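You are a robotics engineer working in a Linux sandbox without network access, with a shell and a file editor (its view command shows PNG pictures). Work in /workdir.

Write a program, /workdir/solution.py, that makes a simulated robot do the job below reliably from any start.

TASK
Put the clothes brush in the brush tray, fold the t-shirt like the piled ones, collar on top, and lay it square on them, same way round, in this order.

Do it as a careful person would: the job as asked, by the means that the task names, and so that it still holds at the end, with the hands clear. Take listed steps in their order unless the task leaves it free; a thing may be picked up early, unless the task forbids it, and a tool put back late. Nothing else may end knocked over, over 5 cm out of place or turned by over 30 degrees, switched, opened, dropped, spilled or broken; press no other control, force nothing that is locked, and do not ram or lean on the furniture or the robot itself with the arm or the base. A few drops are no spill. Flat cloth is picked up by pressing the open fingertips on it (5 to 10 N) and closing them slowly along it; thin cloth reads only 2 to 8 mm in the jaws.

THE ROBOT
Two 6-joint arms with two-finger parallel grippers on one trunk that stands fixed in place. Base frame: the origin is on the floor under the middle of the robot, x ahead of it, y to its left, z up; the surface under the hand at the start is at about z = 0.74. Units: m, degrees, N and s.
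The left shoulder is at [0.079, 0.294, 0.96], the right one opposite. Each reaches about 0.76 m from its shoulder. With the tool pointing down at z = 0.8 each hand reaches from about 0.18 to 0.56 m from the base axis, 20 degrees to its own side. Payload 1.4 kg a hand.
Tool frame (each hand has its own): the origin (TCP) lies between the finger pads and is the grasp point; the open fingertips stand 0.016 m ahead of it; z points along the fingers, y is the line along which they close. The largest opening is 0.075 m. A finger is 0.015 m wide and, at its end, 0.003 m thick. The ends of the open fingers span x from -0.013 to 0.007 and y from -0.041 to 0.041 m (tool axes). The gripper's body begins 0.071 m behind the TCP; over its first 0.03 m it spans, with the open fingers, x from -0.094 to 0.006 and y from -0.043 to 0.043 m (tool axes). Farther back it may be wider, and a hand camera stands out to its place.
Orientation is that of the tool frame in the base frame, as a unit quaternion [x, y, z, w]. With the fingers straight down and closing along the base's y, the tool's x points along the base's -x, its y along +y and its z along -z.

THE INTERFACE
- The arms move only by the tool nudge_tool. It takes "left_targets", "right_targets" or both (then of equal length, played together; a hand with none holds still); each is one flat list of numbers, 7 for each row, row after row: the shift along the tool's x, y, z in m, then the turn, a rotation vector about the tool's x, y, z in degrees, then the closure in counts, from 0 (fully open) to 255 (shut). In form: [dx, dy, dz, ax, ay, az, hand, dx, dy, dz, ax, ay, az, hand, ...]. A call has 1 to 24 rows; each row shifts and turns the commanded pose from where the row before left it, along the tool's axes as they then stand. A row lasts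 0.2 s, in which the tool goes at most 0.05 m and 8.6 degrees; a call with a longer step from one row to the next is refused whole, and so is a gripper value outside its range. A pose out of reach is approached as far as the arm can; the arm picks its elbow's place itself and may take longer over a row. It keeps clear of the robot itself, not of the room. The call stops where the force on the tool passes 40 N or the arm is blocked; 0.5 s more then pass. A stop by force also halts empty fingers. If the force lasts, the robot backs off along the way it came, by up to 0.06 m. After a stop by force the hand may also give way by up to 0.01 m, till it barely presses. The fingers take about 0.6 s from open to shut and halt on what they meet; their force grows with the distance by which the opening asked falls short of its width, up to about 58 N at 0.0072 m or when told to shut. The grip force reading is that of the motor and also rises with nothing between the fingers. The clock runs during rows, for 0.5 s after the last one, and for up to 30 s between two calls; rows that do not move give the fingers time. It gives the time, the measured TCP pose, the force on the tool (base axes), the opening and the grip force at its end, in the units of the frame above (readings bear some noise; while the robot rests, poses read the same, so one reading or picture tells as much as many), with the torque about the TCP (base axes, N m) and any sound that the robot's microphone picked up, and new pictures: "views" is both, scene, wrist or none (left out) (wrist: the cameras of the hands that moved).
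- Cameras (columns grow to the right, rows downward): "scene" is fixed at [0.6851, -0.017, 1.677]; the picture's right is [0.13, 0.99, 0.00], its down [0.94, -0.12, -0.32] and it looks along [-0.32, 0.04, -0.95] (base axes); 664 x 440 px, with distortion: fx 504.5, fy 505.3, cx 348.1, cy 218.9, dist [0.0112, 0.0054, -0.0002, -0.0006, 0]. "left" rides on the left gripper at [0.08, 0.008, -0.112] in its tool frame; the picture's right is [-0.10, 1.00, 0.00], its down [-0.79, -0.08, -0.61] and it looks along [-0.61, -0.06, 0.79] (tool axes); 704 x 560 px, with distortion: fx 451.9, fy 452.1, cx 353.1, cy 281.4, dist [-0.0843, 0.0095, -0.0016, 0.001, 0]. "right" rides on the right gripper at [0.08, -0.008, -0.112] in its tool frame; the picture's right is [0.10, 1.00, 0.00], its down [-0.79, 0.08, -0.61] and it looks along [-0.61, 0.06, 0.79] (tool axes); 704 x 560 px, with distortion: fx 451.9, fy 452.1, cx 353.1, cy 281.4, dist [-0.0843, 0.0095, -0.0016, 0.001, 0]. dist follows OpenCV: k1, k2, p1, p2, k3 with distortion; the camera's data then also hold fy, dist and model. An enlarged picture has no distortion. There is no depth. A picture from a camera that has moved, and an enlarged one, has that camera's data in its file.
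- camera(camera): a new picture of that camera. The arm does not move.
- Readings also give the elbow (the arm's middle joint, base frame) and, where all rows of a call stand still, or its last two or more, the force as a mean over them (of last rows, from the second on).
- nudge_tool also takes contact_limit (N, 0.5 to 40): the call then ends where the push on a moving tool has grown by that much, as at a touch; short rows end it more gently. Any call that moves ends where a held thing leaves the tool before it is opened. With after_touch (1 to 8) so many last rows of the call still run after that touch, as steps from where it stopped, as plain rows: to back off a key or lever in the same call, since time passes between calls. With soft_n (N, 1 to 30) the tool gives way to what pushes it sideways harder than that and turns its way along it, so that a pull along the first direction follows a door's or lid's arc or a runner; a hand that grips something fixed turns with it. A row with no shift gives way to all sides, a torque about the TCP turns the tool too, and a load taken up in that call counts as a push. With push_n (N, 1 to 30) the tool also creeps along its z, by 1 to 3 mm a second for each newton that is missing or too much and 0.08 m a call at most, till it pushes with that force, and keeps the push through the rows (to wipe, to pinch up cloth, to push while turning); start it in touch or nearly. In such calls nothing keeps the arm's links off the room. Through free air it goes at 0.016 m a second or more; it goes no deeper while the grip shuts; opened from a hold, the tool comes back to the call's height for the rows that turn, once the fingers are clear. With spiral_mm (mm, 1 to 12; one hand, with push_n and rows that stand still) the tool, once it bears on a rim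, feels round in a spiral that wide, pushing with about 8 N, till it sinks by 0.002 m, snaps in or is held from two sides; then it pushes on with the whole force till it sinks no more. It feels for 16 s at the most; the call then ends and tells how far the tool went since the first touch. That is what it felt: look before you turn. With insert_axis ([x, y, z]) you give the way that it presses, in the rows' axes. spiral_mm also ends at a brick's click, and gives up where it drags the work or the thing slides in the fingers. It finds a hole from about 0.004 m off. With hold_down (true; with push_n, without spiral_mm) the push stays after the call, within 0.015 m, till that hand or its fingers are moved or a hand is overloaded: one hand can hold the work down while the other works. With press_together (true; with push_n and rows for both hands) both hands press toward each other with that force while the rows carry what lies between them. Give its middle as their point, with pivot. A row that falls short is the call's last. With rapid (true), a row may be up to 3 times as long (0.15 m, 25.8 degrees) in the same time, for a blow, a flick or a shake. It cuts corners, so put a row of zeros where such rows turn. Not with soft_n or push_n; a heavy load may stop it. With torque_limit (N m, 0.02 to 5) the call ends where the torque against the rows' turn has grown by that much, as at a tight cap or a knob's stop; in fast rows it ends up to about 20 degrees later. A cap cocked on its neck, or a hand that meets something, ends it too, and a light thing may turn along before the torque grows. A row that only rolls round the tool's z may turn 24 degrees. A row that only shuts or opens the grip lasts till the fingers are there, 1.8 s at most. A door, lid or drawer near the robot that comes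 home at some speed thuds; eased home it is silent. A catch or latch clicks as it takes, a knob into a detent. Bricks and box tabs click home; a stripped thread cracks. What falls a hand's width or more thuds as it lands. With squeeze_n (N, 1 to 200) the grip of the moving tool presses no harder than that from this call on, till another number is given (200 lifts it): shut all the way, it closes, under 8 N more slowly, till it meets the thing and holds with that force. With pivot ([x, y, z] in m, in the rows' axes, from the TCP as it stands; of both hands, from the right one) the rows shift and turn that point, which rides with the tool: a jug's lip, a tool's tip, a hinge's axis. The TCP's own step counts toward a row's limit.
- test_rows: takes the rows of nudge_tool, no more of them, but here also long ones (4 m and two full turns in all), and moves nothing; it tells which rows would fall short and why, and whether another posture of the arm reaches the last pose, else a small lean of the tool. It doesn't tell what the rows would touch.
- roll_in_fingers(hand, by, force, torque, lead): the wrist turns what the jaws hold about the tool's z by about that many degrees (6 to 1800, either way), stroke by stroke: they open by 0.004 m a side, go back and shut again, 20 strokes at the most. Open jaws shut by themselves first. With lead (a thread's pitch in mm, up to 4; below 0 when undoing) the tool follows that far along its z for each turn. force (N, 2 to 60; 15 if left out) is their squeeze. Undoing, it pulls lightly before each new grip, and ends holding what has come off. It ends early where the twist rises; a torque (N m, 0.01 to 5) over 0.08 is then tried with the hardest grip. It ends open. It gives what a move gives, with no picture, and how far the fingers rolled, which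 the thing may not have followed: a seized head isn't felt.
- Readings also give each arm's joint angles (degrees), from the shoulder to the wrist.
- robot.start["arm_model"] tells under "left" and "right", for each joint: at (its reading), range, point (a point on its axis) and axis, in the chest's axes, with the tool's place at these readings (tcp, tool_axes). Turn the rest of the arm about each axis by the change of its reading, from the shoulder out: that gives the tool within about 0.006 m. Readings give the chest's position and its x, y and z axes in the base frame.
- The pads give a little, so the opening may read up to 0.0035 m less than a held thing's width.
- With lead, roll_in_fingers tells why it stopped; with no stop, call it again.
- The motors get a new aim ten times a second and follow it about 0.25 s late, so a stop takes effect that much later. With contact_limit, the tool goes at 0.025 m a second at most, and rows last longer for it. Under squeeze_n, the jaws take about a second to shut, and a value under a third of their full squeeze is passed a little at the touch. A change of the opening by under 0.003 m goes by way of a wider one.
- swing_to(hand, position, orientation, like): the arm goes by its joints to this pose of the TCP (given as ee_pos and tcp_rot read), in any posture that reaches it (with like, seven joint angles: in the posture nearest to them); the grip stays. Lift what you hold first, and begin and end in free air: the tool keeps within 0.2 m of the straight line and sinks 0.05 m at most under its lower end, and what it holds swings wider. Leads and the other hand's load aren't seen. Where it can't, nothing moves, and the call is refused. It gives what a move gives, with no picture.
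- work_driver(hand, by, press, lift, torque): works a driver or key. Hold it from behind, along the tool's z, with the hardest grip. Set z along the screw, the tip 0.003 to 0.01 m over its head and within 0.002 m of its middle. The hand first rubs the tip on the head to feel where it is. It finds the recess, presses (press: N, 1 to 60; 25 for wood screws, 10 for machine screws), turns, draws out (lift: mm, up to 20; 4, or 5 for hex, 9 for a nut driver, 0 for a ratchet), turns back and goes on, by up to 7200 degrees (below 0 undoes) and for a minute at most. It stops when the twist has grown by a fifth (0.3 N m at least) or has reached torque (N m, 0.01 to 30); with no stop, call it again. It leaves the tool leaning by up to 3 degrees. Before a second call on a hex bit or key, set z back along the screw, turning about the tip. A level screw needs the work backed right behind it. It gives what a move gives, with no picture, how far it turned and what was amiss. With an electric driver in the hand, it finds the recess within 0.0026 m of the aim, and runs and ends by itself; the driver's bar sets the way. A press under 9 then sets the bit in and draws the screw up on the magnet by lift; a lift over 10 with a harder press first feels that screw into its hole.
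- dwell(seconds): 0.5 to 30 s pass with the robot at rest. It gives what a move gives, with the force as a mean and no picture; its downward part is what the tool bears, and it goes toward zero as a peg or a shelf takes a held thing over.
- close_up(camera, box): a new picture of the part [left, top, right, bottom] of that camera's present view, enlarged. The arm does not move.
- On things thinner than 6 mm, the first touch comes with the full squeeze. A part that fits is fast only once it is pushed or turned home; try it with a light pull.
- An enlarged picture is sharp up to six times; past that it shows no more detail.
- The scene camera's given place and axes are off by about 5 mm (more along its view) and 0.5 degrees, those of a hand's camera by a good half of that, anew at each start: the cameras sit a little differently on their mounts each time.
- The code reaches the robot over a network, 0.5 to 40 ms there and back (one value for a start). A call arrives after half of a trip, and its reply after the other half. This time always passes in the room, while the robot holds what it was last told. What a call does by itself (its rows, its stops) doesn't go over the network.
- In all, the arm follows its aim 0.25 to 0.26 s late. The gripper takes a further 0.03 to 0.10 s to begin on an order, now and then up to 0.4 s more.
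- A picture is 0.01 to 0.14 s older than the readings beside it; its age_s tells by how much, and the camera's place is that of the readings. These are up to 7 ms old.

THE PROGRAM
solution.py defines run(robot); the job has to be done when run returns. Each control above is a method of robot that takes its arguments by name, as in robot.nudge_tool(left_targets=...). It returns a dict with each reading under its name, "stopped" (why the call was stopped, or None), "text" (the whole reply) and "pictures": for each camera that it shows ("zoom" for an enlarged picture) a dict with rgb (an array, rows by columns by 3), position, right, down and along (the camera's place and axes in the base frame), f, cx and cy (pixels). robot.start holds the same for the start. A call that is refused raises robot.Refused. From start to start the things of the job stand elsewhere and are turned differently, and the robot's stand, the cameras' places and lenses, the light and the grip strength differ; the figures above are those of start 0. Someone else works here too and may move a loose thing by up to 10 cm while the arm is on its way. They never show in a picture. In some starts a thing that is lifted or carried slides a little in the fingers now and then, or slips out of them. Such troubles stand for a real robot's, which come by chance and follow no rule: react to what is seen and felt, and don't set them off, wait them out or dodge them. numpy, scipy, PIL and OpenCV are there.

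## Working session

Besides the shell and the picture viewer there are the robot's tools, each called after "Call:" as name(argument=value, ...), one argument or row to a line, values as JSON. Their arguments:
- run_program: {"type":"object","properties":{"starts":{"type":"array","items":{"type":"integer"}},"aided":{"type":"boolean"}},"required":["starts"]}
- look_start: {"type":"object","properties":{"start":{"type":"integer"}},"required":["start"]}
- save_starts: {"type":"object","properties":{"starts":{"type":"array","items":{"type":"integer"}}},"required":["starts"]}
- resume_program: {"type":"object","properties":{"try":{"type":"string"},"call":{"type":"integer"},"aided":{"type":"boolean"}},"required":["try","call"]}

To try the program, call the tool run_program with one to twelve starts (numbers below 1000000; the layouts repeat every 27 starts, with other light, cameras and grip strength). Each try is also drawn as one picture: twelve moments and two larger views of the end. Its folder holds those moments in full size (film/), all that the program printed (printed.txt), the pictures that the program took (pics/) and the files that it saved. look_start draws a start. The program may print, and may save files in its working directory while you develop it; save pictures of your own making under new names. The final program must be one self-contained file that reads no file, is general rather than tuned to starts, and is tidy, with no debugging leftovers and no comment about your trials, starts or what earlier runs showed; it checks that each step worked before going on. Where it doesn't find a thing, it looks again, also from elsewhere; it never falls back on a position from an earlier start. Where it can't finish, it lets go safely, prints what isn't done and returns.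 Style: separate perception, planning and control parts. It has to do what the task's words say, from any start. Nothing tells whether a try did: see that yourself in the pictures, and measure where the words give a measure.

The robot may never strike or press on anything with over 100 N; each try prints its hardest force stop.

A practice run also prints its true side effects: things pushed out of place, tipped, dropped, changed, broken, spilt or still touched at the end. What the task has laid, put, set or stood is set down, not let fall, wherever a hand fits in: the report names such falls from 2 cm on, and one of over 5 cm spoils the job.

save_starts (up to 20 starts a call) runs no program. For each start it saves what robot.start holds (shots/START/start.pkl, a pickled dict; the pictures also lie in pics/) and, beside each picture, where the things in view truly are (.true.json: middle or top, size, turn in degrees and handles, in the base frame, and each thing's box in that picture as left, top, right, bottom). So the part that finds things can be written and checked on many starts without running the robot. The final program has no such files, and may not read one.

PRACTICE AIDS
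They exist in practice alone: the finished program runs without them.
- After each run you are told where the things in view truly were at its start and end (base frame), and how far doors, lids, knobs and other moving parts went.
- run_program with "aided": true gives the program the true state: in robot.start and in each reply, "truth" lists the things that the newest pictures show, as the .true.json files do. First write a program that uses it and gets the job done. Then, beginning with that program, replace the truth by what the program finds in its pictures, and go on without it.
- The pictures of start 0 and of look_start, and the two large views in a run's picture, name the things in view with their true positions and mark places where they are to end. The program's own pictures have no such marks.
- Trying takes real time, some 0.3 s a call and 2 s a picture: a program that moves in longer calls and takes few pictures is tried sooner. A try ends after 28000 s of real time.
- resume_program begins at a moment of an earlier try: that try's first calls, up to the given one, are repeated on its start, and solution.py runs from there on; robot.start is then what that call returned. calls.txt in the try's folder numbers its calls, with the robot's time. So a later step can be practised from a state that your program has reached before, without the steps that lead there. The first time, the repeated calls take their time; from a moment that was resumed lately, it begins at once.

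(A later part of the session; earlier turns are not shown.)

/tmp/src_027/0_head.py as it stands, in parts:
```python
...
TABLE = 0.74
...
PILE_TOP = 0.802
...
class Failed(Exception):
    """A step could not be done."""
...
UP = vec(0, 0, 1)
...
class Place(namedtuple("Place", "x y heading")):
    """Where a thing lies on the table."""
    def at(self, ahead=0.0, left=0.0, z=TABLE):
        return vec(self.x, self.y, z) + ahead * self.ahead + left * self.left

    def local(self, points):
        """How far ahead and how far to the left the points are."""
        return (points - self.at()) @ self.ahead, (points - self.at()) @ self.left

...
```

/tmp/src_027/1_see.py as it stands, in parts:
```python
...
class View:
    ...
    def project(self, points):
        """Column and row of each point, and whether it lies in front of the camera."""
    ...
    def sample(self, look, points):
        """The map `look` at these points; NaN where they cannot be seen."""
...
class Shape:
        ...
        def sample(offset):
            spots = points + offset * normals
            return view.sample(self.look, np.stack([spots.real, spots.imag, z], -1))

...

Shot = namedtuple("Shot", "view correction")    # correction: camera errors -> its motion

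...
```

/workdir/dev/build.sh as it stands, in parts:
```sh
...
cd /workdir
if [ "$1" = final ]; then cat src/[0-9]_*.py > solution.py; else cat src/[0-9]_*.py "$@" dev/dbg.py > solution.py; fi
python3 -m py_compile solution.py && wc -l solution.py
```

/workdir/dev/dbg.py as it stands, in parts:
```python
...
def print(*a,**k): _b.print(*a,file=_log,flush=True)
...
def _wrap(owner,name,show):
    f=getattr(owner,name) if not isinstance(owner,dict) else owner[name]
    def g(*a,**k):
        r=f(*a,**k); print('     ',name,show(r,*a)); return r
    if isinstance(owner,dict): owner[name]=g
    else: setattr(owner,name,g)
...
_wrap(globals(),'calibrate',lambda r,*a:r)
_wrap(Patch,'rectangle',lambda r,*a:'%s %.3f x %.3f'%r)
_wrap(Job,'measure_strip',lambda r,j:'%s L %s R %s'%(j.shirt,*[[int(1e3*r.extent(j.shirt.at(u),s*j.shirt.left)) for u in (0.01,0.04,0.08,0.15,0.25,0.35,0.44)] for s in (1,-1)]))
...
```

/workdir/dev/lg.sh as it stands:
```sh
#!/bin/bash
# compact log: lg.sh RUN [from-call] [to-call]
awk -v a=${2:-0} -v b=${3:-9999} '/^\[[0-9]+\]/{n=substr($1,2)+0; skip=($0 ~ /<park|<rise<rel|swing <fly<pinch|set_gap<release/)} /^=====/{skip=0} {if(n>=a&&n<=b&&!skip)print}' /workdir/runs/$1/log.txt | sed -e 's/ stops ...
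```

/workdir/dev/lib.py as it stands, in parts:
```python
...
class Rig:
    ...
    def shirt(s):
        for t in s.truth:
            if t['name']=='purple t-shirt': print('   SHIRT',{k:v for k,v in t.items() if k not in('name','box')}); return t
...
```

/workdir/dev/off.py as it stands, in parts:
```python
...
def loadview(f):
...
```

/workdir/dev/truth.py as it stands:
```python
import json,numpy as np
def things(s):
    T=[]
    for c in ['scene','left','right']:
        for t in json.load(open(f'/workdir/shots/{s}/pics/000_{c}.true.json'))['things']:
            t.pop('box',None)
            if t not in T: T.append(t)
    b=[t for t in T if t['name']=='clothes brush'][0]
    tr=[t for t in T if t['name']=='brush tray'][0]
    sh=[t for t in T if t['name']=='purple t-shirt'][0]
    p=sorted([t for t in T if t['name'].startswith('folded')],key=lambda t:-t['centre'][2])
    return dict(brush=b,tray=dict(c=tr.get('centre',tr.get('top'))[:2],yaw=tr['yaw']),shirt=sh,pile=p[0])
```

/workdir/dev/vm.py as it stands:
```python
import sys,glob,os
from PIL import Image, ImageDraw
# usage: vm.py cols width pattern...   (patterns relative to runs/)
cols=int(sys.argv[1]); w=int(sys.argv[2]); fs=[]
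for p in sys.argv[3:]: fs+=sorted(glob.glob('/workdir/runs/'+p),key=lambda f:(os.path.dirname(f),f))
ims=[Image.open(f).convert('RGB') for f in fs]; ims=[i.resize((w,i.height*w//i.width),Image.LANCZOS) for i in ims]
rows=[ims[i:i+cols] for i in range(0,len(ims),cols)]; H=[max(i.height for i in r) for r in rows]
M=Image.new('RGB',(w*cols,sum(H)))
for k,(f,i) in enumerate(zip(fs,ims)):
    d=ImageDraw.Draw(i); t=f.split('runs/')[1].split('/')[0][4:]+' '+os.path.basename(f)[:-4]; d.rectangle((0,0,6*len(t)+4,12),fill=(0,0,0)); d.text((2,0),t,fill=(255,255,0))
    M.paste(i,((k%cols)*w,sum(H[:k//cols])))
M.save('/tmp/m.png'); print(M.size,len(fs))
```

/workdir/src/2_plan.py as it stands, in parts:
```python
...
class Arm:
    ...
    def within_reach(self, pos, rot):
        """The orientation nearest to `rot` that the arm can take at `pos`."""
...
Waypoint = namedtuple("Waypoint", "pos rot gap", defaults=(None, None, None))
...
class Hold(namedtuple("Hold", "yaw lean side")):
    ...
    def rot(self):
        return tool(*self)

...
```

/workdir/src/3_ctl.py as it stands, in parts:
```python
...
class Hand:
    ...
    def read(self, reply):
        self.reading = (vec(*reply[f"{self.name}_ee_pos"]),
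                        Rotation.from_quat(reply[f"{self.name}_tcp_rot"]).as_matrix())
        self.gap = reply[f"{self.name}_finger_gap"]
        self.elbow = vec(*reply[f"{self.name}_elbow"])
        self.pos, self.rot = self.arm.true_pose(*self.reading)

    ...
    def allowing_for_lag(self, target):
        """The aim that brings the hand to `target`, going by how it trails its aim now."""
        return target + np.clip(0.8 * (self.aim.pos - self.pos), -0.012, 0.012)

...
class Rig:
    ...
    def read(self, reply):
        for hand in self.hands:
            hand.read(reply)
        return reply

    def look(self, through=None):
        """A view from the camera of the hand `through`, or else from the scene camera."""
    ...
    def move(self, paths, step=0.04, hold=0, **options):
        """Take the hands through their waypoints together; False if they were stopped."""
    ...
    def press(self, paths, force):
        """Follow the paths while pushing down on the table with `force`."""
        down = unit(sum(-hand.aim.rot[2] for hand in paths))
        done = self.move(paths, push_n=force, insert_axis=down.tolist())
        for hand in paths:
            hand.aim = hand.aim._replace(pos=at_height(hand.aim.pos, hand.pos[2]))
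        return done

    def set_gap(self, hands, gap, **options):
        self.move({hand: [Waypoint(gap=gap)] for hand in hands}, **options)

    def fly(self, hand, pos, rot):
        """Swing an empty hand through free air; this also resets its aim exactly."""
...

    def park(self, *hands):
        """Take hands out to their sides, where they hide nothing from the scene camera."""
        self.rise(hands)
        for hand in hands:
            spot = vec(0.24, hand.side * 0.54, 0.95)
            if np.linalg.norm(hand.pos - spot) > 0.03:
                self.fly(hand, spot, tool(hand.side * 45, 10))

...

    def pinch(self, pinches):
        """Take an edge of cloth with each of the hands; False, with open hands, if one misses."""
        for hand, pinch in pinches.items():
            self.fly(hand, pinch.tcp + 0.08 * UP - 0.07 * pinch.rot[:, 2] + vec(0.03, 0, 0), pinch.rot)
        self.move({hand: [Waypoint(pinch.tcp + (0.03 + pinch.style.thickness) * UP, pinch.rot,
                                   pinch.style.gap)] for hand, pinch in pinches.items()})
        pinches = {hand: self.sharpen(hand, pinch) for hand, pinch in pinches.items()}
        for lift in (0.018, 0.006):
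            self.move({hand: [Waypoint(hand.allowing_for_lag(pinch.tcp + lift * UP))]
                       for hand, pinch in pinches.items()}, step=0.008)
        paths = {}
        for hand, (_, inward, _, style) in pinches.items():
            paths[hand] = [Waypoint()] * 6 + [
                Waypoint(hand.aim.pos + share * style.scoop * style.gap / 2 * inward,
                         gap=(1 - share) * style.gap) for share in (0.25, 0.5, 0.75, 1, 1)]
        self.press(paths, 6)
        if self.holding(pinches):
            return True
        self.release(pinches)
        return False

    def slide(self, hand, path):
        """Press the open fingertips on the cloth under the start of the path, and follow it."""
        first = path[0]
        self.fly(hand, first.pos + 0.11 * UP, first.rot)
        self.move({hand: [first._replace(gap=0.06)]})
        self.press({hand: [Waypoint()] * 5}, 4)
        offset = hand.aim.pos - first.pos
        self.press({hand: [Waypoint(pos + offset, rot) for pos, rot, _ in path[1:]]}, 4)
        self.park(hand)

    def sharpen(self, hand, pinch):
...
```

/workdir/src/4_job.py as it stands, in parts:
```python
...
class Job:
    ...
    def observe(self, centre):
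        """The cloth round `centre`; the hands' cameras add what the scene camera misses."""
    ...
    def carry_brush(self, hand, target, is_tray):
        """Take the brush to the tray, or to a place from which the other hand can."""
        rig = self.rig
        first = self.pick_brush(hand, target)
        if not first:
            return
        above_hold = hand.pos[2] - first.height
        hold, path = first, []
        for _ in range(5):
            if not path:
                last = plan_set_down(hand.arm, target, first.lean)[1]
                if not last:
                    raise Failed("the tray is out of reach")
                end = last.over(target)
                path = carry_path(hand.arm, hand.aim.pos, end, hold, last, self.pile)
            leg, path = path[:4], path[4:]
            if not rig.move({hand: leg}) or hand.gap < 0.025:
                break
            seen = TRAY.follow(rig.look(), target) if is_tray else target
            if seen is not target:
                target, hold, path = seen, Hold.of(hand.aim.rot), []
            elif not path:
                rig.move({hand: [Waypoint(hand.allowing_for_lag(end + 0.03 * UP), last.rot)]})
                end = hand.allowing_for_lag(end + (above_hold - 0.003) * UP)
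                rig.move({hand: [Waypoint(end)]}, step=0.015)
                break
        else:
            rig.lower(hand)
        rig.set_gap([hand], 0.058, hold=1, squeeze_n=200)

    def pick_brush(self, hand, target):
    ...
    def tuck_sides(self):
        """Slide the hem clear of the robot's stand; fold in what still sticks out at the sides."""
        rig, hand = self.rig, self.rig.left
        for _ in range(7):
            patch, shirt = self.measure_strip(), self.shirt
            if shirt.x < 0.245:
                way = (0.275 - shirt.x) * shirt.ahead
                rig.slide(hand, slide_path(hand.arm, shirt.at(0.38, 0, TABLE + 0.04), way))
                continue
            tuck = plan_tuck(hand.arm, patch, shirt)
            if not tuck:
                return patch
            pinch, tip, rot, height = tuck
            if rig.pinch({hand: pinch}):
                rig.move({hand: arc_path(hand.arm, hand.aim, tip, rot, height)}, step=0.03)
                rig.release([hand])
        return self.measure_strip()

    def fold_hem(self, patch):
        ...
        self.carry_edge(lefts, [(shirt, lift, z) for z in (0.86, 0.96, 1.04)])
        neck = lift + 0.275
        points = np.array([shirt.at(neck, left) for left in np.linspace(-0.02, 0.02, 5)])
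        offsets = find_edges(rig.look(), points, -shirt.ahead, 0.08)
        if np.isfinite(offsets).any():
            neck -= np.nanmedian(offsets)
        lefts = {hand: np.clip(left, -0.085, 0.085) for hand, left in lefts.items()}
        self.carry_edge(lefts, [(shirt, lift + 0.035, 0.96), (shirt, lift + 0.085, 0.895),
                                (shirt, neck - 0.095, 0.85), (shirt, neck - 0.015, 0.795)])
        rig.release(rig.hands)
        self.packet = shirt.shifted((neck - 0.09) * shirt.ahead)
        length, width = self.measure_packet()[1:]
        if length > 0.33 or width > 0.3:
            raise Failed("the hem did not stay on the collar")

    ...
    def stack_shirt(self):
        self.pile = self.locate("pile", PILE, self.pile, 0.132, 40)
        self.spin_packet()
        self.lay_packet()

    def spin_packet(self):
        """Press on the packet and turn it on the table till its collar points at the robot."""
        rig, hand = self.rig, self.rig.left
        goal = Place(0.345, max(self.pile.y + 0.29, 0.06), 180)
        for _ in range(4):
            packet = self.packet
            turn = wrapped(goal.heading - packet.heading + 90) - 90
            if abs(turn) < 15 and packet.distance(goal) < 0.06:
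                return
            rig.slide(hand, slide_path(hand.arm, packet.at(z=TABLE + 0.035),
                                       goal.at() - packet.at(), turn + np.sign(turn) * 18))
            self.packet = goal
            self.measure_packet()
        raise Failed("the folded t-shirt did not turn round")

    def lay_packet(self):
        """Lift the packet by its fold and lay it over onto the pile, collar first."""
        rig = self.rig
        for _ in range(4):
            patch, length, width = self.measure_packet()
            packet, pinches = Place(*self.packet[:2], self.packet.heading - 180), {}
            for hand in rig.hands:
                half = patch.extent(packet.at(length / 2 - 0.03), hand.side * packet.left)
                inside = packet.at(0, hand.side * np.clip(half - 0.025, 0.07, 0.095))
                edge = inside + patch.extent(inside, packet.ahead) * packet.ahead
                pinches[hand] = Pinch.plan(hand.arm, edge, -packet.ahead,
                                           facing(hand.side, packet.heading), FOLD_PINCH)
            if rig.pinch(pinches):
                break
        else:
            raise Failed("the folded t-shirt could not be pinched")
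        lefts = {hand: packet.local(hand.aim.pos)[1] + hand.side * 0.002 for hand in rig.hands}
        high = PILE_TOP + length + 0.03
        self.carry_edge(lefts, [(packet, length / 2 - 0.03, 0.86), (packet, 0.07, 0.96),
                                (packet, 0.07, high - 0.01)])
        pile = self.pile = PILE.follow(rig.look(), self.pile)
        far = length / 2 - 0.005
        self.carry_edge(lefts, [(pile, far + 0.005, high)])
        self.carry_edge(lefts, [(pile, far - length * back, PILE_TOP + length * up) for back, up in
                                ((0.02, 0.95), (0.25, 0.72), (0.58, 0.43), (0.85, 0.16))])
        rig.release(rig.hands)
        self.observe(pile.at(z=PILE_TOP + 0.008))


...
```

```bash
cd /workdir; python3 - <<'E'
def sub(f,a,b):
    s=open(f).read(); assert s.count(a)==1,(f,a,s.count(a)); open(f,'w').write(s.replace(a,b))
S,P,C,J='src/1_see.py','src/2_plan.py','src/3_ctl.py','src/4_job.py'
sub(C,'''        for lift in (0.018, 0.006):
            self.move({hand: [Waypoint(hand.allowing_for_lag(pinch.tcp + lift * UP))]
                       for hand, pinch in pinches.items()}, step=0.008)
''','''        self.approach({hand: pinch.tcp for hand, pinch in pinches.items()})
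''')
sub(C,'''    def pinch(self, pinches):''','''    def approach(self, targets):
        """Take hands slowly down till they stand just above the points where they will touch."""
        for lift in (0.018, 0.006):
            self.move({hand: [Waypoint(hand.allowing_for_lag(target + lift * UP))]
                       for hand, target in targets.items()}, step=0.008)

    def pinch(self, pinches):''')
sub(C,'''        self.fly(hand, first.pos + 0.11 * UP, first.rot)
        self.move({hand: [first._replace(gap=0.06)]})
        self.press({hand: [Waypoint()] * 5}, 4)
        offset = hand.aim.pos - first.pos
        self.press({hand: [Waypoint(pos + offset, rot) for pos, rot, _ in path[1:]]}, 4)
        self.park(hand)
''','''        self.fly(hand, first.pos + 0.12 * UP, first.rot)
        self.move({hand: [Waypoint(first.pos + 0.035 * UP, gap=0.06)]})
        self.approach({hand: first.pos})
        self.press({hand: [Waypoint()] * 4}, 6)
        offset = hand.aim.pos - first.pos
        self.press({hand: [Waypoint()] * 3
                    + [Waypoint(pos + offset, rot) for pos, rot, _ in path[1:]]}, 4)
        self.park(hand)
''')
sub(J,"shirt.at(0.38, 0, TABLE + 0.04)","shirt.at(0.38, 0, TABLE + 0.022)")
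sub(J,"packet.at(z=TABLE + 0.035)","packet.at(z=TABLE + 0.025)")
sub(J,"(0.275 - shirt.x)","(0.27 - shirt.x)")
sub(J,"(shirt, neck - 0.095, 0.85), (shirt, neck - 0.015, 0.795)","(shirt, neck - 0.085, 0.85), (shirt, neck, 0.795)")
sub(J,'''        rig.set_gap([hand], 0.058, hold=1, squeeze_n=200)
''','''        rig.set_gap([hand], 0.06, hold=1, squeeze_n=200)
        rig.back_out(hand)
''')
sub(C,'''    def park(self''','''    def back_out(self, hand):
        """Draw the open fingers back along their length, so that they hook nothing."""
        pos = hand.aim.pos - 0.06 * hand.aim.rot[:, 2]
        self.move({hand: [Waypoint(pos, hand.arm.within_reach(pos, hand.aim.rot))]}, step=0.02)

    def park(self''')
sub(S,'''Shot = namedtuple''','''def overhang(view, pile):
    """How far cloth stands out beyond the pile at least: ahead, behind, to the left and right."""
    steps = np.arange(-0.3, 0.3, 0.003)
    grid = pile.at() + np.stack(np.meshgrid(steps, steps, [0.0]), -1)[:, :, 0]
    points = grid[ndimage.binary_opening(view.sample("cloth", grid) > 0.5, iterations=2)]
    rise = (PILE_TOP + 0.03 - TABLE) / (view.eye[2] - TABLE)
    beyond = []
    for spots in (points, points + rise * (view.eye - points)):
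        aheads, lefts = pile.local(spots)
        beyond.append([aheads - 0.111, -0.122 - aheads, lefts - 0.106, -0.106 - lefts])
    return np.min(beyond, axis=0).max(axis=1, initial=0.0)


Shot = namedtuple''')
sub(J,'''        self.observe(pile.at(z=PILE_TOP + 0.008))
''','')
sub(J,'''        self.lay_packet()
''','''        self.lay_packet()
        if overhang(self.rig.look(), self.pile).max() > 0.03:
            raise Failed("it stands out beyond the pile")
''')
sub('dev/dbg.py',"_wrap(Patch,","_wrap(globals(),'overhang',lambda r,*a:r)\n_wrap(Patch,")
E
dev/build.sh; python3 dev/mock.py | tail -3; tail -5 /tmp/mock/log.txt
cat > /tmp/q.py <<'E'
exec(open('/workdir/dev/off.py').read())
for f in ('028_start0/v132_scene','027_start0/v104_scene'):
    v=loadview('/workdir/runs/'+f+'.pkl'); print(overhang(v,Place(0.335,-0.215,0)))
E
python3 /tmp/q.py
python3 - <<'E'
import sys; sys.path.insert(0,'/workdir/dev')
from truth import things
import numpy as np
for s in range(27):
    t=things(s); oc=np.array(t['shirt']['own_corners'])
    print(s,np.round((oc[0]+oc[1])[:2]/2,3),'pile',np.round(t['pile']['centre'][:2],2),t['pile']['yaw']+90,'tray',np.round(t['tray']['c'],2),t['tray']['yaw'],'brush',np.round(t['brush']['centre'][:2],2),t['brush']['yaw'])
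E
```

```text
1326 solution.py

       l [0.24 0.54 0.95] e[0 0 0] a0 F[0 0 0] gap 0.027941176470588237 
[135] swing <fly<park<release t=0 real=3 
       r [ 0.24 -0.54  0.95] e[0 0 0] a0 F[0 0 0] gap 0.027941176470588237 
[136] cam scene <stack_shirt
      overhang [0.004 0.018 0.008 0.   ]
[0.003 0.014 0.002 0.   ]
[0.003 0.    0.02  0.   ]
0 [0.209 0.24 ] pile [ 0.33 -0.22] 0.0 tray [ 0.61 -0.2 ] -108.0 brush [0.47 0.14] -25.0
1 [0.209 0.19 ] pile [ 0.33 -0.24] -2.0 tray [ 0.64 -0.28] -98.0 brush [0.47 0.09] -19.0
2 [0.209 0.19 ] pile [ 0.34 -0.25] 1.0 tray [ 0.59 -0.3 ] -92.0 brush [0.47 0.09] -25.0
3 [0.209 0.24 ] pile [ 0.33 -0.21] 3.0 tray [ 0.63 -0.18] -86.0 brush [0.47 0.14] -25.0
4 [0.259 0.19 ] pile [ 0.38 -0.25] 0.0 tray [ 0.72 -0.2 ] -82.0 brush [0.52 0.09] -25.0
5 [0.209 0.24 ] pile [ 0.33 -0.22] -1.0 tray [ 0.6  -0.21] -98.0 brush [0.46 0.15] 2.0
6 [0.209 0.14 ] pile [ 0.33 -0.33] -2.0 tray [ 0.57 -0.3 ] -81.0 brush [0.47 0.04] -25.0
7 [0.259 0.19 ] pile [ 0.38 -0.24] 2.0 tray [ 0.66 -0.21] -121.0 brush [0.52 0.1 ] -12.0
8 [0.209 0.14 ] pile [ 0.33 -0.26] -2.0 tray [ 0.66 -0.27] -99.0 brush [0.47 0.06] 0.0
9 [0.209 0.14 ] pile [ 0.33 -0.32] 0.0 tray [ 0.6  -0.26] -54.0 brush [0.47 0.04] -23.0
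10 [0.209 0.19 ] pile [ 0.33 -0.25] 1.0 tray [ 0.68 -0.24] -52.0 brush [0.47 0.09] -25.0
11 [0.209 0.19 ] pile [ 0.33 -0.26] -1.0 tray [ 0.59 -0.26] -108.0 brush [0.46 0.09] -26.0
12 [0.209 0.24 ] pile [ 0.33 -0.2 ] -3.0 tray [ 0.59 -0.2 ] -90.0 brush [0.47 0.14] -25.0
13 [0.209 0.14 ] pile [ 0.33 -0.32] 1.0 tray [ 0.59 -0.29] -65.0 brush [0.47 0.04] -25.0
14 [0.209 0.24 ] pile [ 0.33 -0.22] 0.0 tray [ 0.6  -0.23] -72.0 brush [0.46 0.13] 5.0
15 [0.209 0.24 ] pile [ 0.33 -0.22] 0.0 tray [ 0.57 -0.2 ] -95.0 brush [0.47 0.14] -25.0
16 [0.209 0.14 ] pile [ 0.33 -0.31] 2.0 tray [ 0.66 -0.28] -106.0 brush [0.47 0.04] -14.0
17 [0.209 0.14 ] pile [ 0.33 -0.3 ] 1.0 tray [ 0.64 -0.33] -93.0 brush [0.47 0.04] -25.0
18 [0.209 0.24 ] pile [ 0.33 -0.23] -1.0 tray [ 0.62 -0.24] -101.0 brush [0.47 0.14] -25.0
19 [0.209 0.19 ] pile [ 0.33 -0.26] 0.0 tray [ 0.59 -0.28] -65.0 brush [0.47 0.09] -25.0
20 [0.259 0.19 ] pile [ 0.38 -0.24] 1.0 tray [ 0.64 -0.3 ] -102.0 brush [0.52 0.09] -25.0
21 [0.209 0.24 ] pile [ 0.33 -0.22] -2.0 tray [ 0.56 -0.2 ] -83.0 brush [0.47 0.16] -9.0
22 [0.209 0.24 ] pile [ 0.33 -0.22] 0.0 tray [ 0.62 -0.17] -99.0 brush [0.46 0.13] -13.0
23 [0.209 0.14 ] pile [ 0.33 -0.24] 2.0 tray [ 0.66 -0.3 ] -90.0 brush [0.47 0.04] -12.0
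24 [0.259 0.19 ] pile [ 0.38 -0.27] 0.0 tray [ 0.63 -0.24] -82.0 brush [0.52 0.09] -25.0
25 [0.259 0.19 ] pile [ 0.38 -0.25] 1.0 tray [ 0.62 -0.27] -96.0 brush [0.52 0.09] -7.0
26 [0.209 0.24 ] pile [ 0.33 -0.22] 0.0 tray [ 0.6  -0.26] -93.0 brush [0.47 0.14] -25.0
```

Call:
run_program(
  starts=[4,13,17,18,10,22],
  aided=true,
)

```text
start 4: the program ran to its end; ended at 168 s after 121 calls; force stops 0; side effects: none; picture: runs/029_start4/film.png
truly, at the start (base frame, m): clothes brush middle [0.52, 0.09, 0.761], turned -25.0 degrees; brush tray top [0.721, -0.203, 0.744], turned -82.0 degrees; purple t-shirt middle [0.519, 0.19, 0.742], its own corners (two of the hem, then the upper outer ends) [[0.259, 0.008, 0.742], [0.259, 0.372, 0.743], [0.646, 0.465, 0.743], [0.646, -0.085, 0.743]], the middle of its top edge [0.743, 0.19, 0.742], 100% lying open; folded purple t-shirt middle [0.378, -0.247, 0.792], turned -90.0 degrees; folded purple t-shirt middle [0.378, -0.246, 0.771], turned -88.0 degrees; folded purple t-shirt middle [0.382, -0.253, 0.75], turned -91.0 degrees
truly, at the end (base frame, m): clothes brush middle [0.716, -0.175, 0.761], turned -69.0 degrees; brush tray top [0.711, -0.204, 0.744], turned -85.0 degrees; purple t-shirt middle [0.364, -0.241, 0.816], its own corners (two of the hem, then the upper outer ends) [[0.468, -0.177, 0.81], [0.459, -0.304, 0.817], [0.419, -0.227, 0.812], [0.4, -0.285, 0.821]], the middle of its top edge [0.484, -0.245, 0.804], 28% lying open; folded purple t-shirt middle [0.378, -0.247, 0.792], turned -90.0 degrees; folded purple t-shirt middle [0.378, -0.246, 0.771], turned -88.0 degrees; folded purple t-shirt middle [0.382, -0.253, 0.75], turned -91.0 degrees

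start 13: the program ran to its end; ended at 154 s after 130 calls; force stops 0; side effects: none; picture: runs/029_start13/film.png
truly, at the start (base frame, m): clothes brush middle [0.47, 0.04, 0.761], turned -25.0 degrees; brush tray top [0.586, -0.294, 0.744], turned -65.0 degrees; purple t-shirt middle [0.469, 0.14, 0.742], its own corners (two of the hem, then the upper outer ends) [[0.209, -0.042, 0.742], [0.209, 0.322, 0.743], [0.596, 0.415, 0.743], [0.596, -0.135, 0.743]], the middle of its top edge [0.693, 0.14, 0.742], 100% lying open; folded purple t-shirt middle [0.327, -0.315, 0.792], turned -89.0 degrees; folded purple t-shirt middle [0.328, -0.314, 0.771], turned -88.0 degrees; folded purple t-shirt middle [0.331, -0.321, 0.75], turned -91.0 degrees; brush tray middle [0.586, -0.294, 0.752], turned -65.0 degrees
truly, at the end (base frame, m): clothes brush middle [0.586, -0.293, 0.761], turned -66.0 degrees; brush tray top [0.586, -0.294, 0.744], turned -65.0 degrees; purple t-shirt middle [0.299, -0.316, 0.818], its own corners (two of the hem, then the upper outer ends) [[0.432, -0.247, 0.81], [0.397, -0.416, 0.809], [0.322, -0.29, 0.807], [0.341, -0.343, 0.825]], the middle of its top edge [0.416, -0.306, 0.807], 27% lying open; folded purple t-shirt middle [0.327, -0.315, 0.792], turned -89.0 degrees; folded purple t-shirt middle [0.328, -0.314, 0.771], turned -88.0 degrees; folded purple t-shirt middle [0.331, -0.321, 0.75], turned -91.0 degrees

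start 17: the program ran to its end; ended at 201 s after 151 calls; force stops 0; side effects: none; picture: runs/029_start17/film.png
truly, at the start (base frame, m): clothes brush middle [0.47, 0.04, 0.761], turned -25.0 degrees; brush tray top [0.644, -0.334, 0.744], turned -93.0 degrees; purple t-shirt middle [0.469, 0.14, 0.742], its own corners (two of the hem, then the upper outer ends) [[0.209, -0.042, 0.742], [0.209, 0.322, 0.743], [0.596, 0.415, 0.743], [0.596, -0.135, 0.743]], the middle of its top edge [0.693, 0.14, 0.742], 100% lying open; folded purple t-shirt middle [0.331, -0.301, 0.792], turned -89.0 degrees; folded purple t-shirt middle [0.332, -0.299, 0.771], turned -88.0 degrees; folded purple t-shirt middle [0.335, -0.307, 0.75], turned -90.0 degrees
truly, at the end (base frame, m): clothes brush middle [0.632, -0.333, 0.761], turned -80.0 degrees; brush tray top [0.643, -0.334, 0.744], turned -93.0 degrees; purple t-shirt middle [0.319, -0.301, 0.813], its own corners (two of the hem, then the upper outer ends) [[0.451, -0.233, 0.805], [0.436, -0.414, 0.801], [0.364, -0.305, 0.807], [0.354, -0.316, 0.815]], the middle of its top edge [0.431, -0.314, 0.81], 30% lying open; folded purple t-shirt middle [0.331, -0.301, 0.792], turned -89.0 degrees; folded purple t-shirt middle [0.332, -0.299, 0.771], turned -88.0 degrees; folded purple t-shirt middle [0.335, -0.307, 0.75], turned -90.0 degrees

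start 18: the program ran to its end; ended at 163 s after 130 calls; force stops 0; side effects: none; picture: runs/029_start18/film.png
truly, at the start (base frame, m): clothes brush middle [0.47, 0.14, 0.761], turned -25.0 degrees; brush tray top [0.621, -0.244, 0.744], turned -101.0 degrees; purple t-shirt middle [0.469, 0.24, 0.742], its own corners (two of the hem, then the upper outer ends) [[0.209, 0.058, 0.742], [0.209, 0.422, 0.743], [0.596, 0.515, 0.743], [0.596, -0.035, 0.743]], the middle of its top edge [0.693, 0.24, 0.742], 100% lying open; folded purple t-shirt middle [0.333, -0.228, 0.792], turned -91.0 degrees; folded purple t-shirt middle [0.331, -0.228, 0.771], turned -90.0 degrees; folded purple t-shirt middle [0.336, -0.235, 0.75], turned -92.0 degrees
truly, at the end (base frame, m): clothes brush middle [0.622, -0.249, 0.761], turned 76.0 degrees; brush tray top [0.622, -0.244, 0.744], turned -101.0 degrees; purple t-shirt middle [0.336, -0.21, 0.814], its own corners (two of the hem, then the upper outer ends) [[0.407, -0.14, 0.821], [0.397, -0.34, 0.81], [0.435, -0.252, 0.803], [0.375, -0.244, 0.821]], the middle of its top edge [0.463, -0.156, 0.79], 31% lying open; folded purple t-shirt middle [0.333, -0.228, 0.792], turned -91.0 degrees; folded purple t-shirt middle [0.331, -0.228, 0.771], turned -90.0 degrees; folded purple t-shirt middle [0.336, -0.235, 0.75], turned -92.0 degrees

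start 10: the program ran to its end; ended at 145 s after 118 calls; force stops 0; side effects: none; picture: runs/029_start10/film.png
truly, at the start (base frame, m): clothes brush middle [0.47, 0.09, 0.761], turned -25.0 degrees; brush tray top [0.685, -0.241, 0.744], turned -52.0 degrees; purple t-shirt middle [0.469, 0.19, 0.742], its own corners (two of the hem, then the upper outer ends) [[0.209, 0.008, 0.742], [0.209, 0.372, 0.743], [0.596, 0.465, 0.743], [0.596, -0.085, 0.743]], the middle of its top edge [0.693, 0.19, 0.742], 100% lying open; folded purple t-shirt middle [0.333, -0.254, 0.792], turned -89.0 degrees; folded purple t-shirt middle [0.334, -0.252, 0.771], turned -88.0 degrees; folded purple t-shirt middle [0.337, -0.259, 0.75], turned -90.0 degrees; brush tray middle [0.685, -0.241, 0.752], turned -52.0 degrees
truly, at the end (base frame, m): clothes brush middle [0.673, -0.254, 0.761], turned -44.0 degrees; brush tray top [0.678, -0.245, 0.744], turned -52.0 degrees; purple t-shirt middle [0.317, -0.246, 0.819], its own corners (two of the hem, then the upper outer ends) [[0.412, -0.2, 0.81], [0.401, -0.327, 0.817], [0.358, -0.235, 0.808], [0.363, -0.27, 0.833]], the middle of its top edge [0.436, -0.259, 0.804], 27% lying open; folded purple t-shirt middle [0.333, -0.254, 0.792], turned -89.0 degrees; folded purple t-shirt middle [0.334, -0.252, 0.771], turned -88.0 degrees; folded purple t-shirt middle [0.337, -0.259, 0.75], turned -90.0 degrees

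start 22: the program ran to its end; ended at 175 s after 148 calls; force stops 0; side effects: none; picture: runs/029_start22/film.png
truly, at the start (base frame, m): clothes brush middle [0.464, 0.131, 0.761], turned -13.0 degrees; brush tray top [0.62, -0.167, 0.744], turned -99.0 degrees; purple t-shirt middle [0.469, 0.24, 0.742], its own corners (two of the hem, then the upper outer ends) [[0.209, 0.058, 0.742], [0.209, 0.422, 0.743], [0.596, 0.515, 0.743], [0.596, -0.035, 0.743]], the middle of its top edge [0.693, 0.24, 0.742], 100% lying open; folded purple t-shirt middle [0.334, -0.216, 0.792], turned -90.0 degrees; folded purple t-shirt middle [0.334, -0.214, 0.771], turned -89.0 degrees; folded purple t-shirt middle [0.337, -0.222, 0.75], turned -91.0 degrees; brush tray middle [0.62, -0.167, 0.752], turned -99.0 degrees
truly, at the end (base frame, m): clothes brush middle [0.616, -0.169, 0.761], turned 76.0 degrees; brush tray top [0.62, -0.167, 0.744], turned -99.0 degrees; purple t-shirt middle [0.3, -0.223, 0.818], its own corners (two of the hem, then the upper outer ends) [[0.417, -0.147, 0.81], [0.395, -0.291, 0.81], [0.336, -0.202, 0.812], [0.334, -0.26, 0.831]], the middle of its top edge [0.416, -0.24, 0.804], 28% lying open; folded purple t-shirt middle [0.334, -0.216, 0.792], turned -90.0 degrees; folded purple t-shirt middle [0.334, -0.214, 0.771], turned -89.0 degrees; folded purple t-shirt middle [0.337, -0.222, 0.75], turned -91.0 degrees
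```

```bash
cd /workdir; cat > dev/ends.py <<'E'
# ends.py TRY [cols]: top-down crops round the pile from the last scene view of each start
import sys
exec(open('/workdir/dev/off.py').read())
tiles=[]
for d in sorted(glob.glob(f'/workdir/runs/{sys.argv[1]}_start*'),key=lambda d:int(d.split('start')[1])):
    f=sorted(glob.glob(d+'/v*_scene.pkl'))[-1]; v=loadview(f); p=v.true['PILE']
    c,r,_=v.project(p.at(z=0.79)[None]); c,r=int(c[0]),int(r[0]); im=cv2.copyMakeBorder(v.picture['rgb'],200,200,200,200,0)[r+90:r+310,c+90:c+310]
    im=cv2.resize(im,(440,440),interpolation=cv2.INTER_CUBIC); cv2.putText(im,d.split('_')[-1],(4,18),0,0.6,(255,255,0),2); tiles.append(im)
n=int(sys.argv[2]) if len(sys.argv)>2 else 3
tiles+=[tiles[0]*0]*(-len(tiles)%n)
cv2.imwrite('/tmp/m.png',np.vstack([np.hstack(tiles[i:i+n]) for i in range(0,len(tiles),n)])[...,::-1])
E
python3 dev/ends.py 029; cat > dev/sum.sh <<'E'
#!/bin/bash
# short account of each start of a try
for d in /workdir/runs/$1_start*; do echo "## ${d##*_}"; awk '/^\[[0-9]+\]/{n=substr($1,2)+0} /measure_strip \(|rectangle|overhang|Not done|REFUSED|stopped in|Traceback|left the tool|slip/{s=$0; sub(/^ */,"",s); sub(/measure_strip/,"strip",s); gsub(/, /," ",s); if(s!=last)print n,substr(s,1,170); last=s} /<press<pinch/{p=1;o=n" pinch";next} p&&/gap/{match($0,/gap [0-9.]+/); o=o" "$1" "substr($0,RSTART+4,RLENGTH-4);next} p{print o;p=0}' $d/log.txt; done
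E
chmod +x dev/sum.sh; dev/sum.sh 029
```

```text
## start10
45 pinch l 0.0021
57 pinch l 0.0032
63 strip (0.213 0.181 0.0) L [123 120 117 111 105 105 99] R [119 119 119 116 107 104 104]
72 strip (0.271 0.179 0.0) L [116 113 113 110 107 107 101] R [120 120 120 117 108 105 102]
80 pinch l 0.0037 r 0.0041
89 rectangle (0.457 0.183 3.4) 0.248 x 0.221
100 rectangle (0.349 0.070 170.1) 0.244 x 0.221
101 rectangle (0.349 0.070 170.5) 0.244 x 0.222
109 pinch l 0.0077 r 0.0077
118 overhang [0.003 0.007 0.01  0.   ]
## start13
45 pinch l 0.003
57 pinch l 0.003
63 strip (0.214 0.142 0.0) L [139 160 142 109 103 103 103] R [115 115 112 109 106 103 100]
72 strip (0.257 0.138 0.0) L [139 166 148 109 106 103 100] R [106 109 106 103 106 103 103]
78 pinch l 0.002
84 strip (0.258 0.138 0.0) L [108 111 114 111 105 105 102] R [108 105 108 108 105 105 102]
92 pinch l 0.0032 r 0.0037
101 rectangle (0.452 0.141 0.0) 0.258 x 0.216
112 rectangle (0.347 0.067 178.9) 0.254 x 0.215
113 rectangle (0.346 0.068 178.8) 0.254 x 0.214
121 pinch l 0.0078 r 0.0085
130 overhang [0.    0.027 0.    0.   ]
## start17
45 pinch l 0.0023
57 pinch l 0.0022
63 strip (0.222 0.148 -2.4) L [116 117 113 109 108 112 110] R [130 129 127 121 117 107 103]
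72 strip (0.274 0.142 -2.4) L [121 120 118 115 110 112 112] R [124 123 124 118 114 107 106]
78 pinch l 0.0069
84 strip (0.265 0.140 -2.4) L [133 134 130 123 116 111 103] R [97 96 91 106 108 113 115]
90 pinch l 0.0071
96 strip (0.259 0.144 -2.4) L [109 107 112 112 113 111 106] R [110 106 109 113 112 110 110]
104 pinch l 0.0029 r 0.0038
113 rectangle (0.446 0.131 -5.4) 0.261 x 0.232
124 rectangle (0.364 0.074 196.4) 0.257 x 0.233
133 rectangle (0.344 0.071 169.3) 0.257 x 0.230
134 rectangle (0.344 0.071 168.7) 0.259 x 0.231
142 pinch l 0.0068 r 0.007
151 overhang [0.003 0.009 0.014 0.023]
## start18
27 [27] nudge <carry_brush<stow_brush t=24.1 real=53 stopped in row 8 (right hand): the held thing left the tool; the commanded pose is now the measured one
27 r [0.499 0.107 0.817] e[-88 153  -8] a97 F[ 6  6 -1] gap 0.0235 stopped in row 8 (right hand): the held thing left the tool; the commanded pose is now the measured one
57 pinch l 0.0029
69 pinch l 0.0019
75 strip (0.212 0.256 -0.6) L [108 102 100 97 96 97 92] R [125 125 124 103 99 94 108]
84 strip (0.273 0.256 -0.6) L [105 105 103 98 99 94 89] R [101 86 73 99 101 97 108]
92 pinch l 0.003 r 0.0033
101 rectangle (0.457 0.255 -1.1) 0.248 x 0.217
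112 rectangle (0.341 0.085 167.5) 0.230 x 0.228
113 rectangle (0.342 0.083 167.2) 0.230 x 0.228
121 pinch l 0.008 r 0.0062
130 overhang [0.004 0.    0.022 0.01 ]
## start22
45 pinch l 0.0031
57 pinch l 0.0021
66 strip (0.217 0.240 0.0) L [123 120 117 108 105 102 18] R [117 117 114 111 108 102 99]
78 strip (0.218 0.240 0.0) L [123 120 117 108 105 102 57] R [117 114 114 111 108 102 99]
90 strip (0.234 0.240 0.0) L [117 117 114 108 105 102 54] R [114 114 111 108 108 102 102]
102 strip (0.256 0.239 0.0) L [121 121 115 109 106 103 0] R [109 109 106 106 106 103 100]
110 pinch l 0.0029 r 0.004
119 rectangle (0.469 0.251 -5.7) 0.248 x 0.222
130 rectangle (0.342 0.072 180.0) 0.246 x 0.219
131 rectangle (0.342 0.070 180.0) 0.246 x 0.219
139 pinch l 0.0073 r 0.0089
148 overhang [0.004 0.021 0.    0.003]
## start4
45 pinch l 0.0024
57 pinch l 0.0032
63 strip (0.270 0.190 -2.2) L [122 162 145 115 101 108 109] R [111 113 115 112 108 104 104]
69 pinch l 0.0028
75 strip (0.270 0.191 -2.2) L [103 104 106 108 106 107 108] R [109 111 110 110 109 108 105]
83 pinch l 0.0039 r 0.0039
92 rectangle (0.457 0.191 1.9) 0.243 x 0.230
103 rectangle (0.350 0.088 171.6) 0.243 x 0.232
104 rectangle (0.350 0.089 172.1) 0.243 x 0.234
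112 pinch l 0.0069 r 0.0085
121 overhang [0.002 0.    0.009 0.   ]
```

View /tmp/m.png

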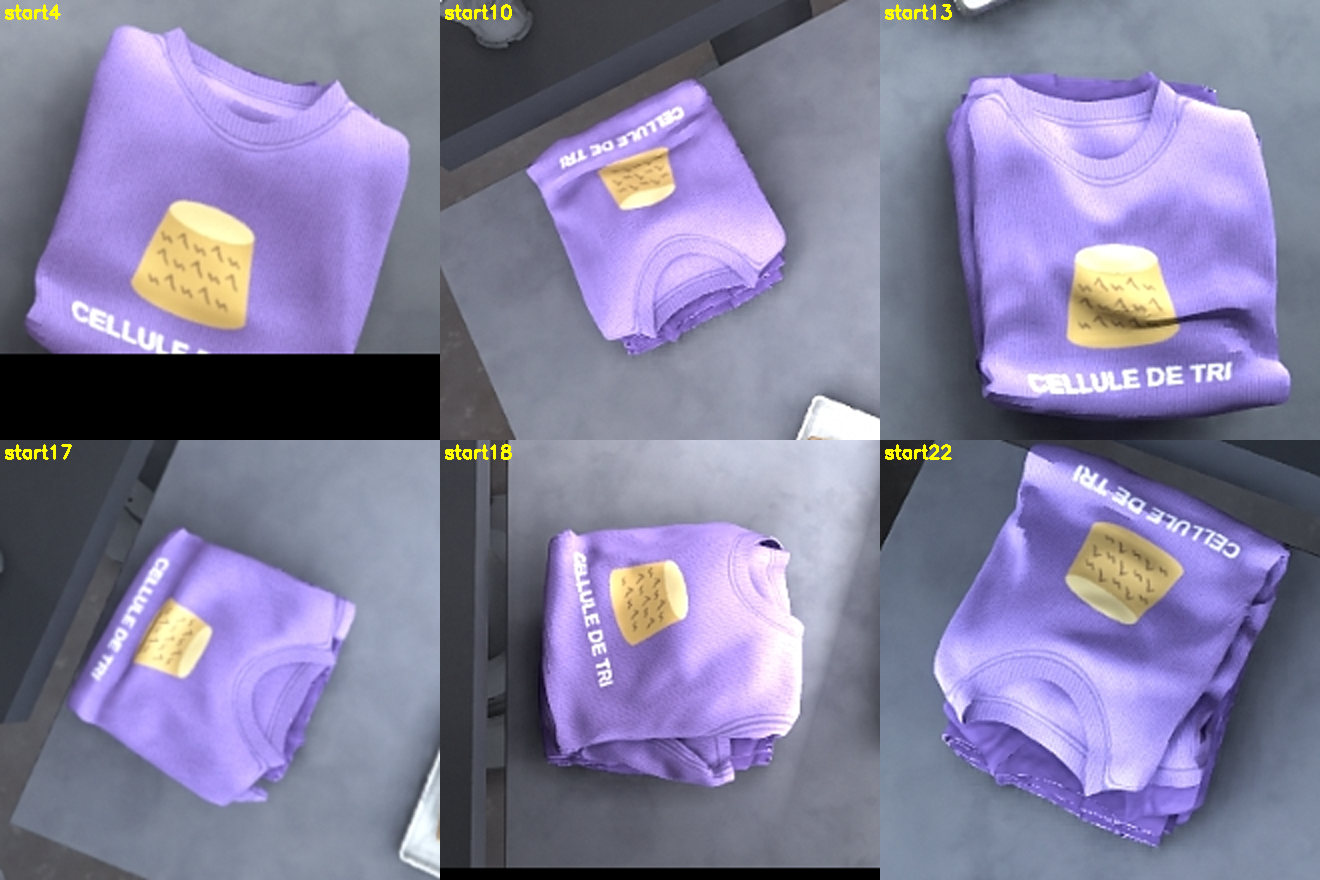

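```bash
cd /workdir; dev/lg.sh 029_start18 22 75 | grep -v "^fit TRAY" | cut -c1-200; python3 dev/vm.py 3 600 '029_start18/v050*.jpg' '029_start18/v062*.jpg' '029_start18/v075*.jpg' '029_start18/v084*.jpg' '029_start18/v101*.jpg' '029_start18/v112*.jpg'; ls runs/029_start18/*scene.jpg | xargs -n1 basename | tr '\n' ' '
```

```text
[22] swing <fly<sight_brush<pick_brush t=17.3  
r [0.461 0.132 0.903] e[1 3 3] a2 F[-5 -6  0] gap 0.0751
[23] nudge <sight_brush<pick_brush<carry_brush t=18.2  
r [0.458 0.123 0.838] e[-3 -7  1] a2 F[-2  0  2] gap 0.0751
[24] cam right <sight_brush<pick_brush<carry_brush
fit BRUSH (0.466 0.142 -24.3) -> (0.472 0.146 -24.3) 0.97
[25] nudge <pick_brush<carry_brush<stow_brush t=19.6  
r [0.474 0.151 0.781] e[1 0 3] a0 F[-6 -7  1] gap 0.0644
[26] nudge <set_gap<pick_brush<carry_brush t=22.1  
r [0.474 0.151 0.777] e[ 1  0 -1] a0 F[ 6  7 -1] gap 0.0443
[27] nudge <carry_brush<stow_brush t=24.1  stopped in row 8 (right hand): the held thing left the tool; the commanded pose is now the measured one
r [0.499 0.107 0.817] e[-88 153  -8] a97 F[ 6  6 -1] gap 0.0235 stopped in row 8 (right hand): the held thing left the tool; the commanded pose is now the measured one
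[28] nudge <set_gap<carry_brush<stow_brush t=25.2  
r [0.499 0.109 0.818] e[0 2 1] a2 F[ 1  1 -3] gap 0.0603
[29] nudge <back_out<carry_brush<stow_brush t=26.6  
r [0.492 0.094 0.875] e[2 5 2] a2 F[4 6 0] gap 0.0603
[32] cam scene <locate<stow_brush
TRUE clothes brush {m: [0.477, 0.157, 0.761], 'yaw': -21.0, 'tilt': 0}
TRUE purple t-shirt {m: [0.468, 0.238, 0.742], c: [[0.595, 0.511, 0.742], [0.211, 0.422, 0.742], [0.208, 0.057, 0.742], [0.595, -0.037, 0.742]], 'top_z': 0.747, 'neck': [0.691, 0.237, 0.742]}
[33] cam scene <locate<stow_brush
fit BRUSH (0.520 -0.060 0.0) -> (0.474 0.159 -22.9) 0.89
[34] swing <fly<sight_brush<pick_brush t=31.4  
r [0.468 0.146 0.903] e[1 3 3] a2 F[-6 -6 -1] gap 0.0603
[35] nudge <sight_brush<pick_brush<carry_brush t=32.4  
r [0.464 0.137 0.837] e[-3 -6  0] a2 F[-1  0  1] gap 0.0748
[36] cam right <sight_brush<pick_brush<carry_brush
fit BRUSH (0.474 0.159 -22.9) -> (0.478 0.165 -20.6) 1.00
[37] nudge <pick_brush<carry_brush<stow_brush t=33.8  
r [0.483 0.17  0.783] e[2 0 3] a1 F[-6 -8  1] gap 0.0641
[38] nudge <set_gap<pick_brush<carry_brush t=36.3  
r [0.483 0.171 0.782] e[3 1 2] a1 F[4 4 3] gap 0.0452
[39] nudge <carry_brush<stow_brush t=40.9  
r [ 0.589 -0.036  0.823] e[ 0  1 -2] a2 F[ 6  3 -1] gap 0.0452
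[40] cam scene <carry_brush<stow_brush
TRUE clothes brush {m: [0.596, -0.031, 0.806], 'yaw': -146.0, 'tilt': 31}
TRUE purple t-shirt {m: [0.468, 0.238, 0.742], c: [[0.595, 0.511, 0.742], [0.211, 0.422, 0.742], [0.208, 0.057, 0.742], [0.595, -0.037, 0.742]], 'top_z': 0.746, 'neck': [0.691, 0.237, 0.742]}
[41] nudge <carry_brush<stow_brush t=45.3  
r [ 0.616 -0.243  0.821] e[ 0 -1 -4] a2 F[ 9  1 -1] gap 0.0452
[42] cam scene <carry_brush<stow_brush
TRUE clothes brush {m: [0.619, -0.25, 0.803], 'yaw': 79.0, 'tilt': 31}
[43] nudge <carry_brush<stow_brush t=46.1  
r [ 0.61  -0.243  0.808] e[-4 -2 -2] a1 F[4 0 0] gap 0.0452
[44] nudge <carry_brush<stow_brush t=47.3  
r [ 0.614 -0.242  0.783] e[-4 -1  6] a1 F[-5 -1  8] gap 0.0452
[45] nudge <set_gap<carry_brush<stow_brush t=48.4  
r [ 0.616 -0.242  0.777] e[-3 -1  0] a1 F[ 5 -1  0] gap 0.06
[46] nudge <back_out<carry_brush<stow_brush t=49.5  
r [ 0.613 -0.24   0.833] e[ 3 -1 -4] a1 F[ 0  0 -2] gap 0.06
[49] cam scene <locate<stow_brush
TRUE clothes brush {m: [0.622, -0.249, 0.761], 'yaw': 76.0, 'tilt': 0}
[50] cam scene <locate<stow_brush
fit BRUSH (0.520 -0.060 0.0) -> (0.619 -0.244 76.0) 1.00
===== fold_sleeve [-1] after call 50
[51] cam scene <locate<fold_sleeve<fold_shirt
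fit SHIRT (0.212 0.255 1.0) -> (0.204 0.243 -0.6) 0.82
[53] nudge <pinch<fold_sleeve<fold_shirt t=55.0  
l [ 0.538 -0.     0.791] e[-4  2  2] a1 F[0 0 2] gap 0.0355
[54] cam left <sharpen<pinch<fold_sleeve
TRUE brush tray {m: [0.622, -0.244, 0.752], 'yaw': -101.0, 'tilt': 0}
sharpen left edge [ 0.54  -0.018  0.74 ] moved -2 mm, hold [-31.  23.   2.]
[55] nudge <approach<pinch<fold_sleeve t=56.1  
l [ 0.543 -0.004  0.774] e[-1  2  2] a1 F[-7  5  2] gap 0.0355
[56] nudge <approach<pinch<fold_sleeve t=57.1  
l [ 0.541 -0.005  0.763] e[-1  1  3] a1 F[-1  0  2] gap 0.0355
[57] nudge <press<pinch<fold_sleeve t=64.8  
l [ 0.547 -0.004  0.756] e[ 5  1 -4] a2 F[ 4 -2  9] gap 0.0029
[58] nudge <fold_sleeve<fold_shirt t=68.1  
l [0.559 0.24  0.772] e[-4 -1 -4] a2 F[-1  0  2] gap 0.0028
===== fold_sleeve [1] after call 62
[63] cam scene <locate<fold_sleeve<fold_shirt
TRUE purple t-shirt {m: [0.47, 0.262, 0.744], c: [[0.6, 0.499, 0.742], [0.217, 0.417, 0.742], [0.211, 0.129, 0.754], [0.683, 0.13, 0.749]], 'top_z': 0.765, 'neck': [0.691, 0.223, 0.742]}
fit SHIRT_LEFT (0.204 0.243 -0.6) -> (0.206 0.235 -0.6) 0.95
[65] nudge <pinch<fold_sleeve<fold_shirt t=75.3  
l [0.548 0.472 0.793] e[-1 -2  3] a0 F[ 0 -2  3] gap 0.0351
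[66] cam left <sharpen<pinch<fold_sleeve
sharpen left edge [0.549 0.485 0.74 ] moved 1 mm, hold [30. 20. -2.]
[67] nudge <approach<pinch<fold_sleeve t=76.4  
l [0.549 0.471 0.774] e[-2 -2  3] a0 F[-4 -2  2] gap 0.0351
[68] nudge <approach<pinch<fold_sleeve t=77.4  
l [0.551 0.472 0.762] e[-1 -1  3] a0 F[-2 -1  4] gap 0.0351
[69] nudge <press<pinch<fold_sleeve t=80.3  
l [0.558 0.47  0.756] e[ 6 -3 -4] a2 F[-6 -2  7] gap 0.0019
[70] nudge <fold_sleeve<fold_shirt t=83.6  
l [0.56  0.231 0.773] e[-5  2 -3] a2 F[-1  1  1] gap 0.002
===== tuck_sides [] after call 74
[75] cam scene <observe<measure_strip<tuck_sides
TRUE purple t-shirt {m: [0.47, 0.24, 0.747], c: [[0.685, 0.333, 0.746], [0.215, 0.353, 0.754], [0.214, 0.13, 0.754], [0.687, 0.144, 0.749]], 'top_z': 0.769, 'neck': [0.692, 0.237, 0.742]}
patch 10865 unseen 0
measure_strip (0.212 0.256 -0.6) L [108, 102, 100, 97, 96, 97, 92] R [125, 125, 124, 103, 99, 94, 108]
(1800, 794) 5
v003_scene.jpg v004_scene.jpg v019_scene.jpg v020_scene.jpg v021_scene.jpg v032_scene.jpg v033_scene.jpg v040_scene.jpg v042_scene.jpg v049_scene.jpg v050_scene.jpg v051_scene.jpg v063_scene.jpg v075_scene.jpg v084_scene.jpg v094_scene.jpg v101_scene.jpg v102_scene.jpg v112_scene.jpg v113_scene.jpg v123_scene.jpg v130_scene.jpg 
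```

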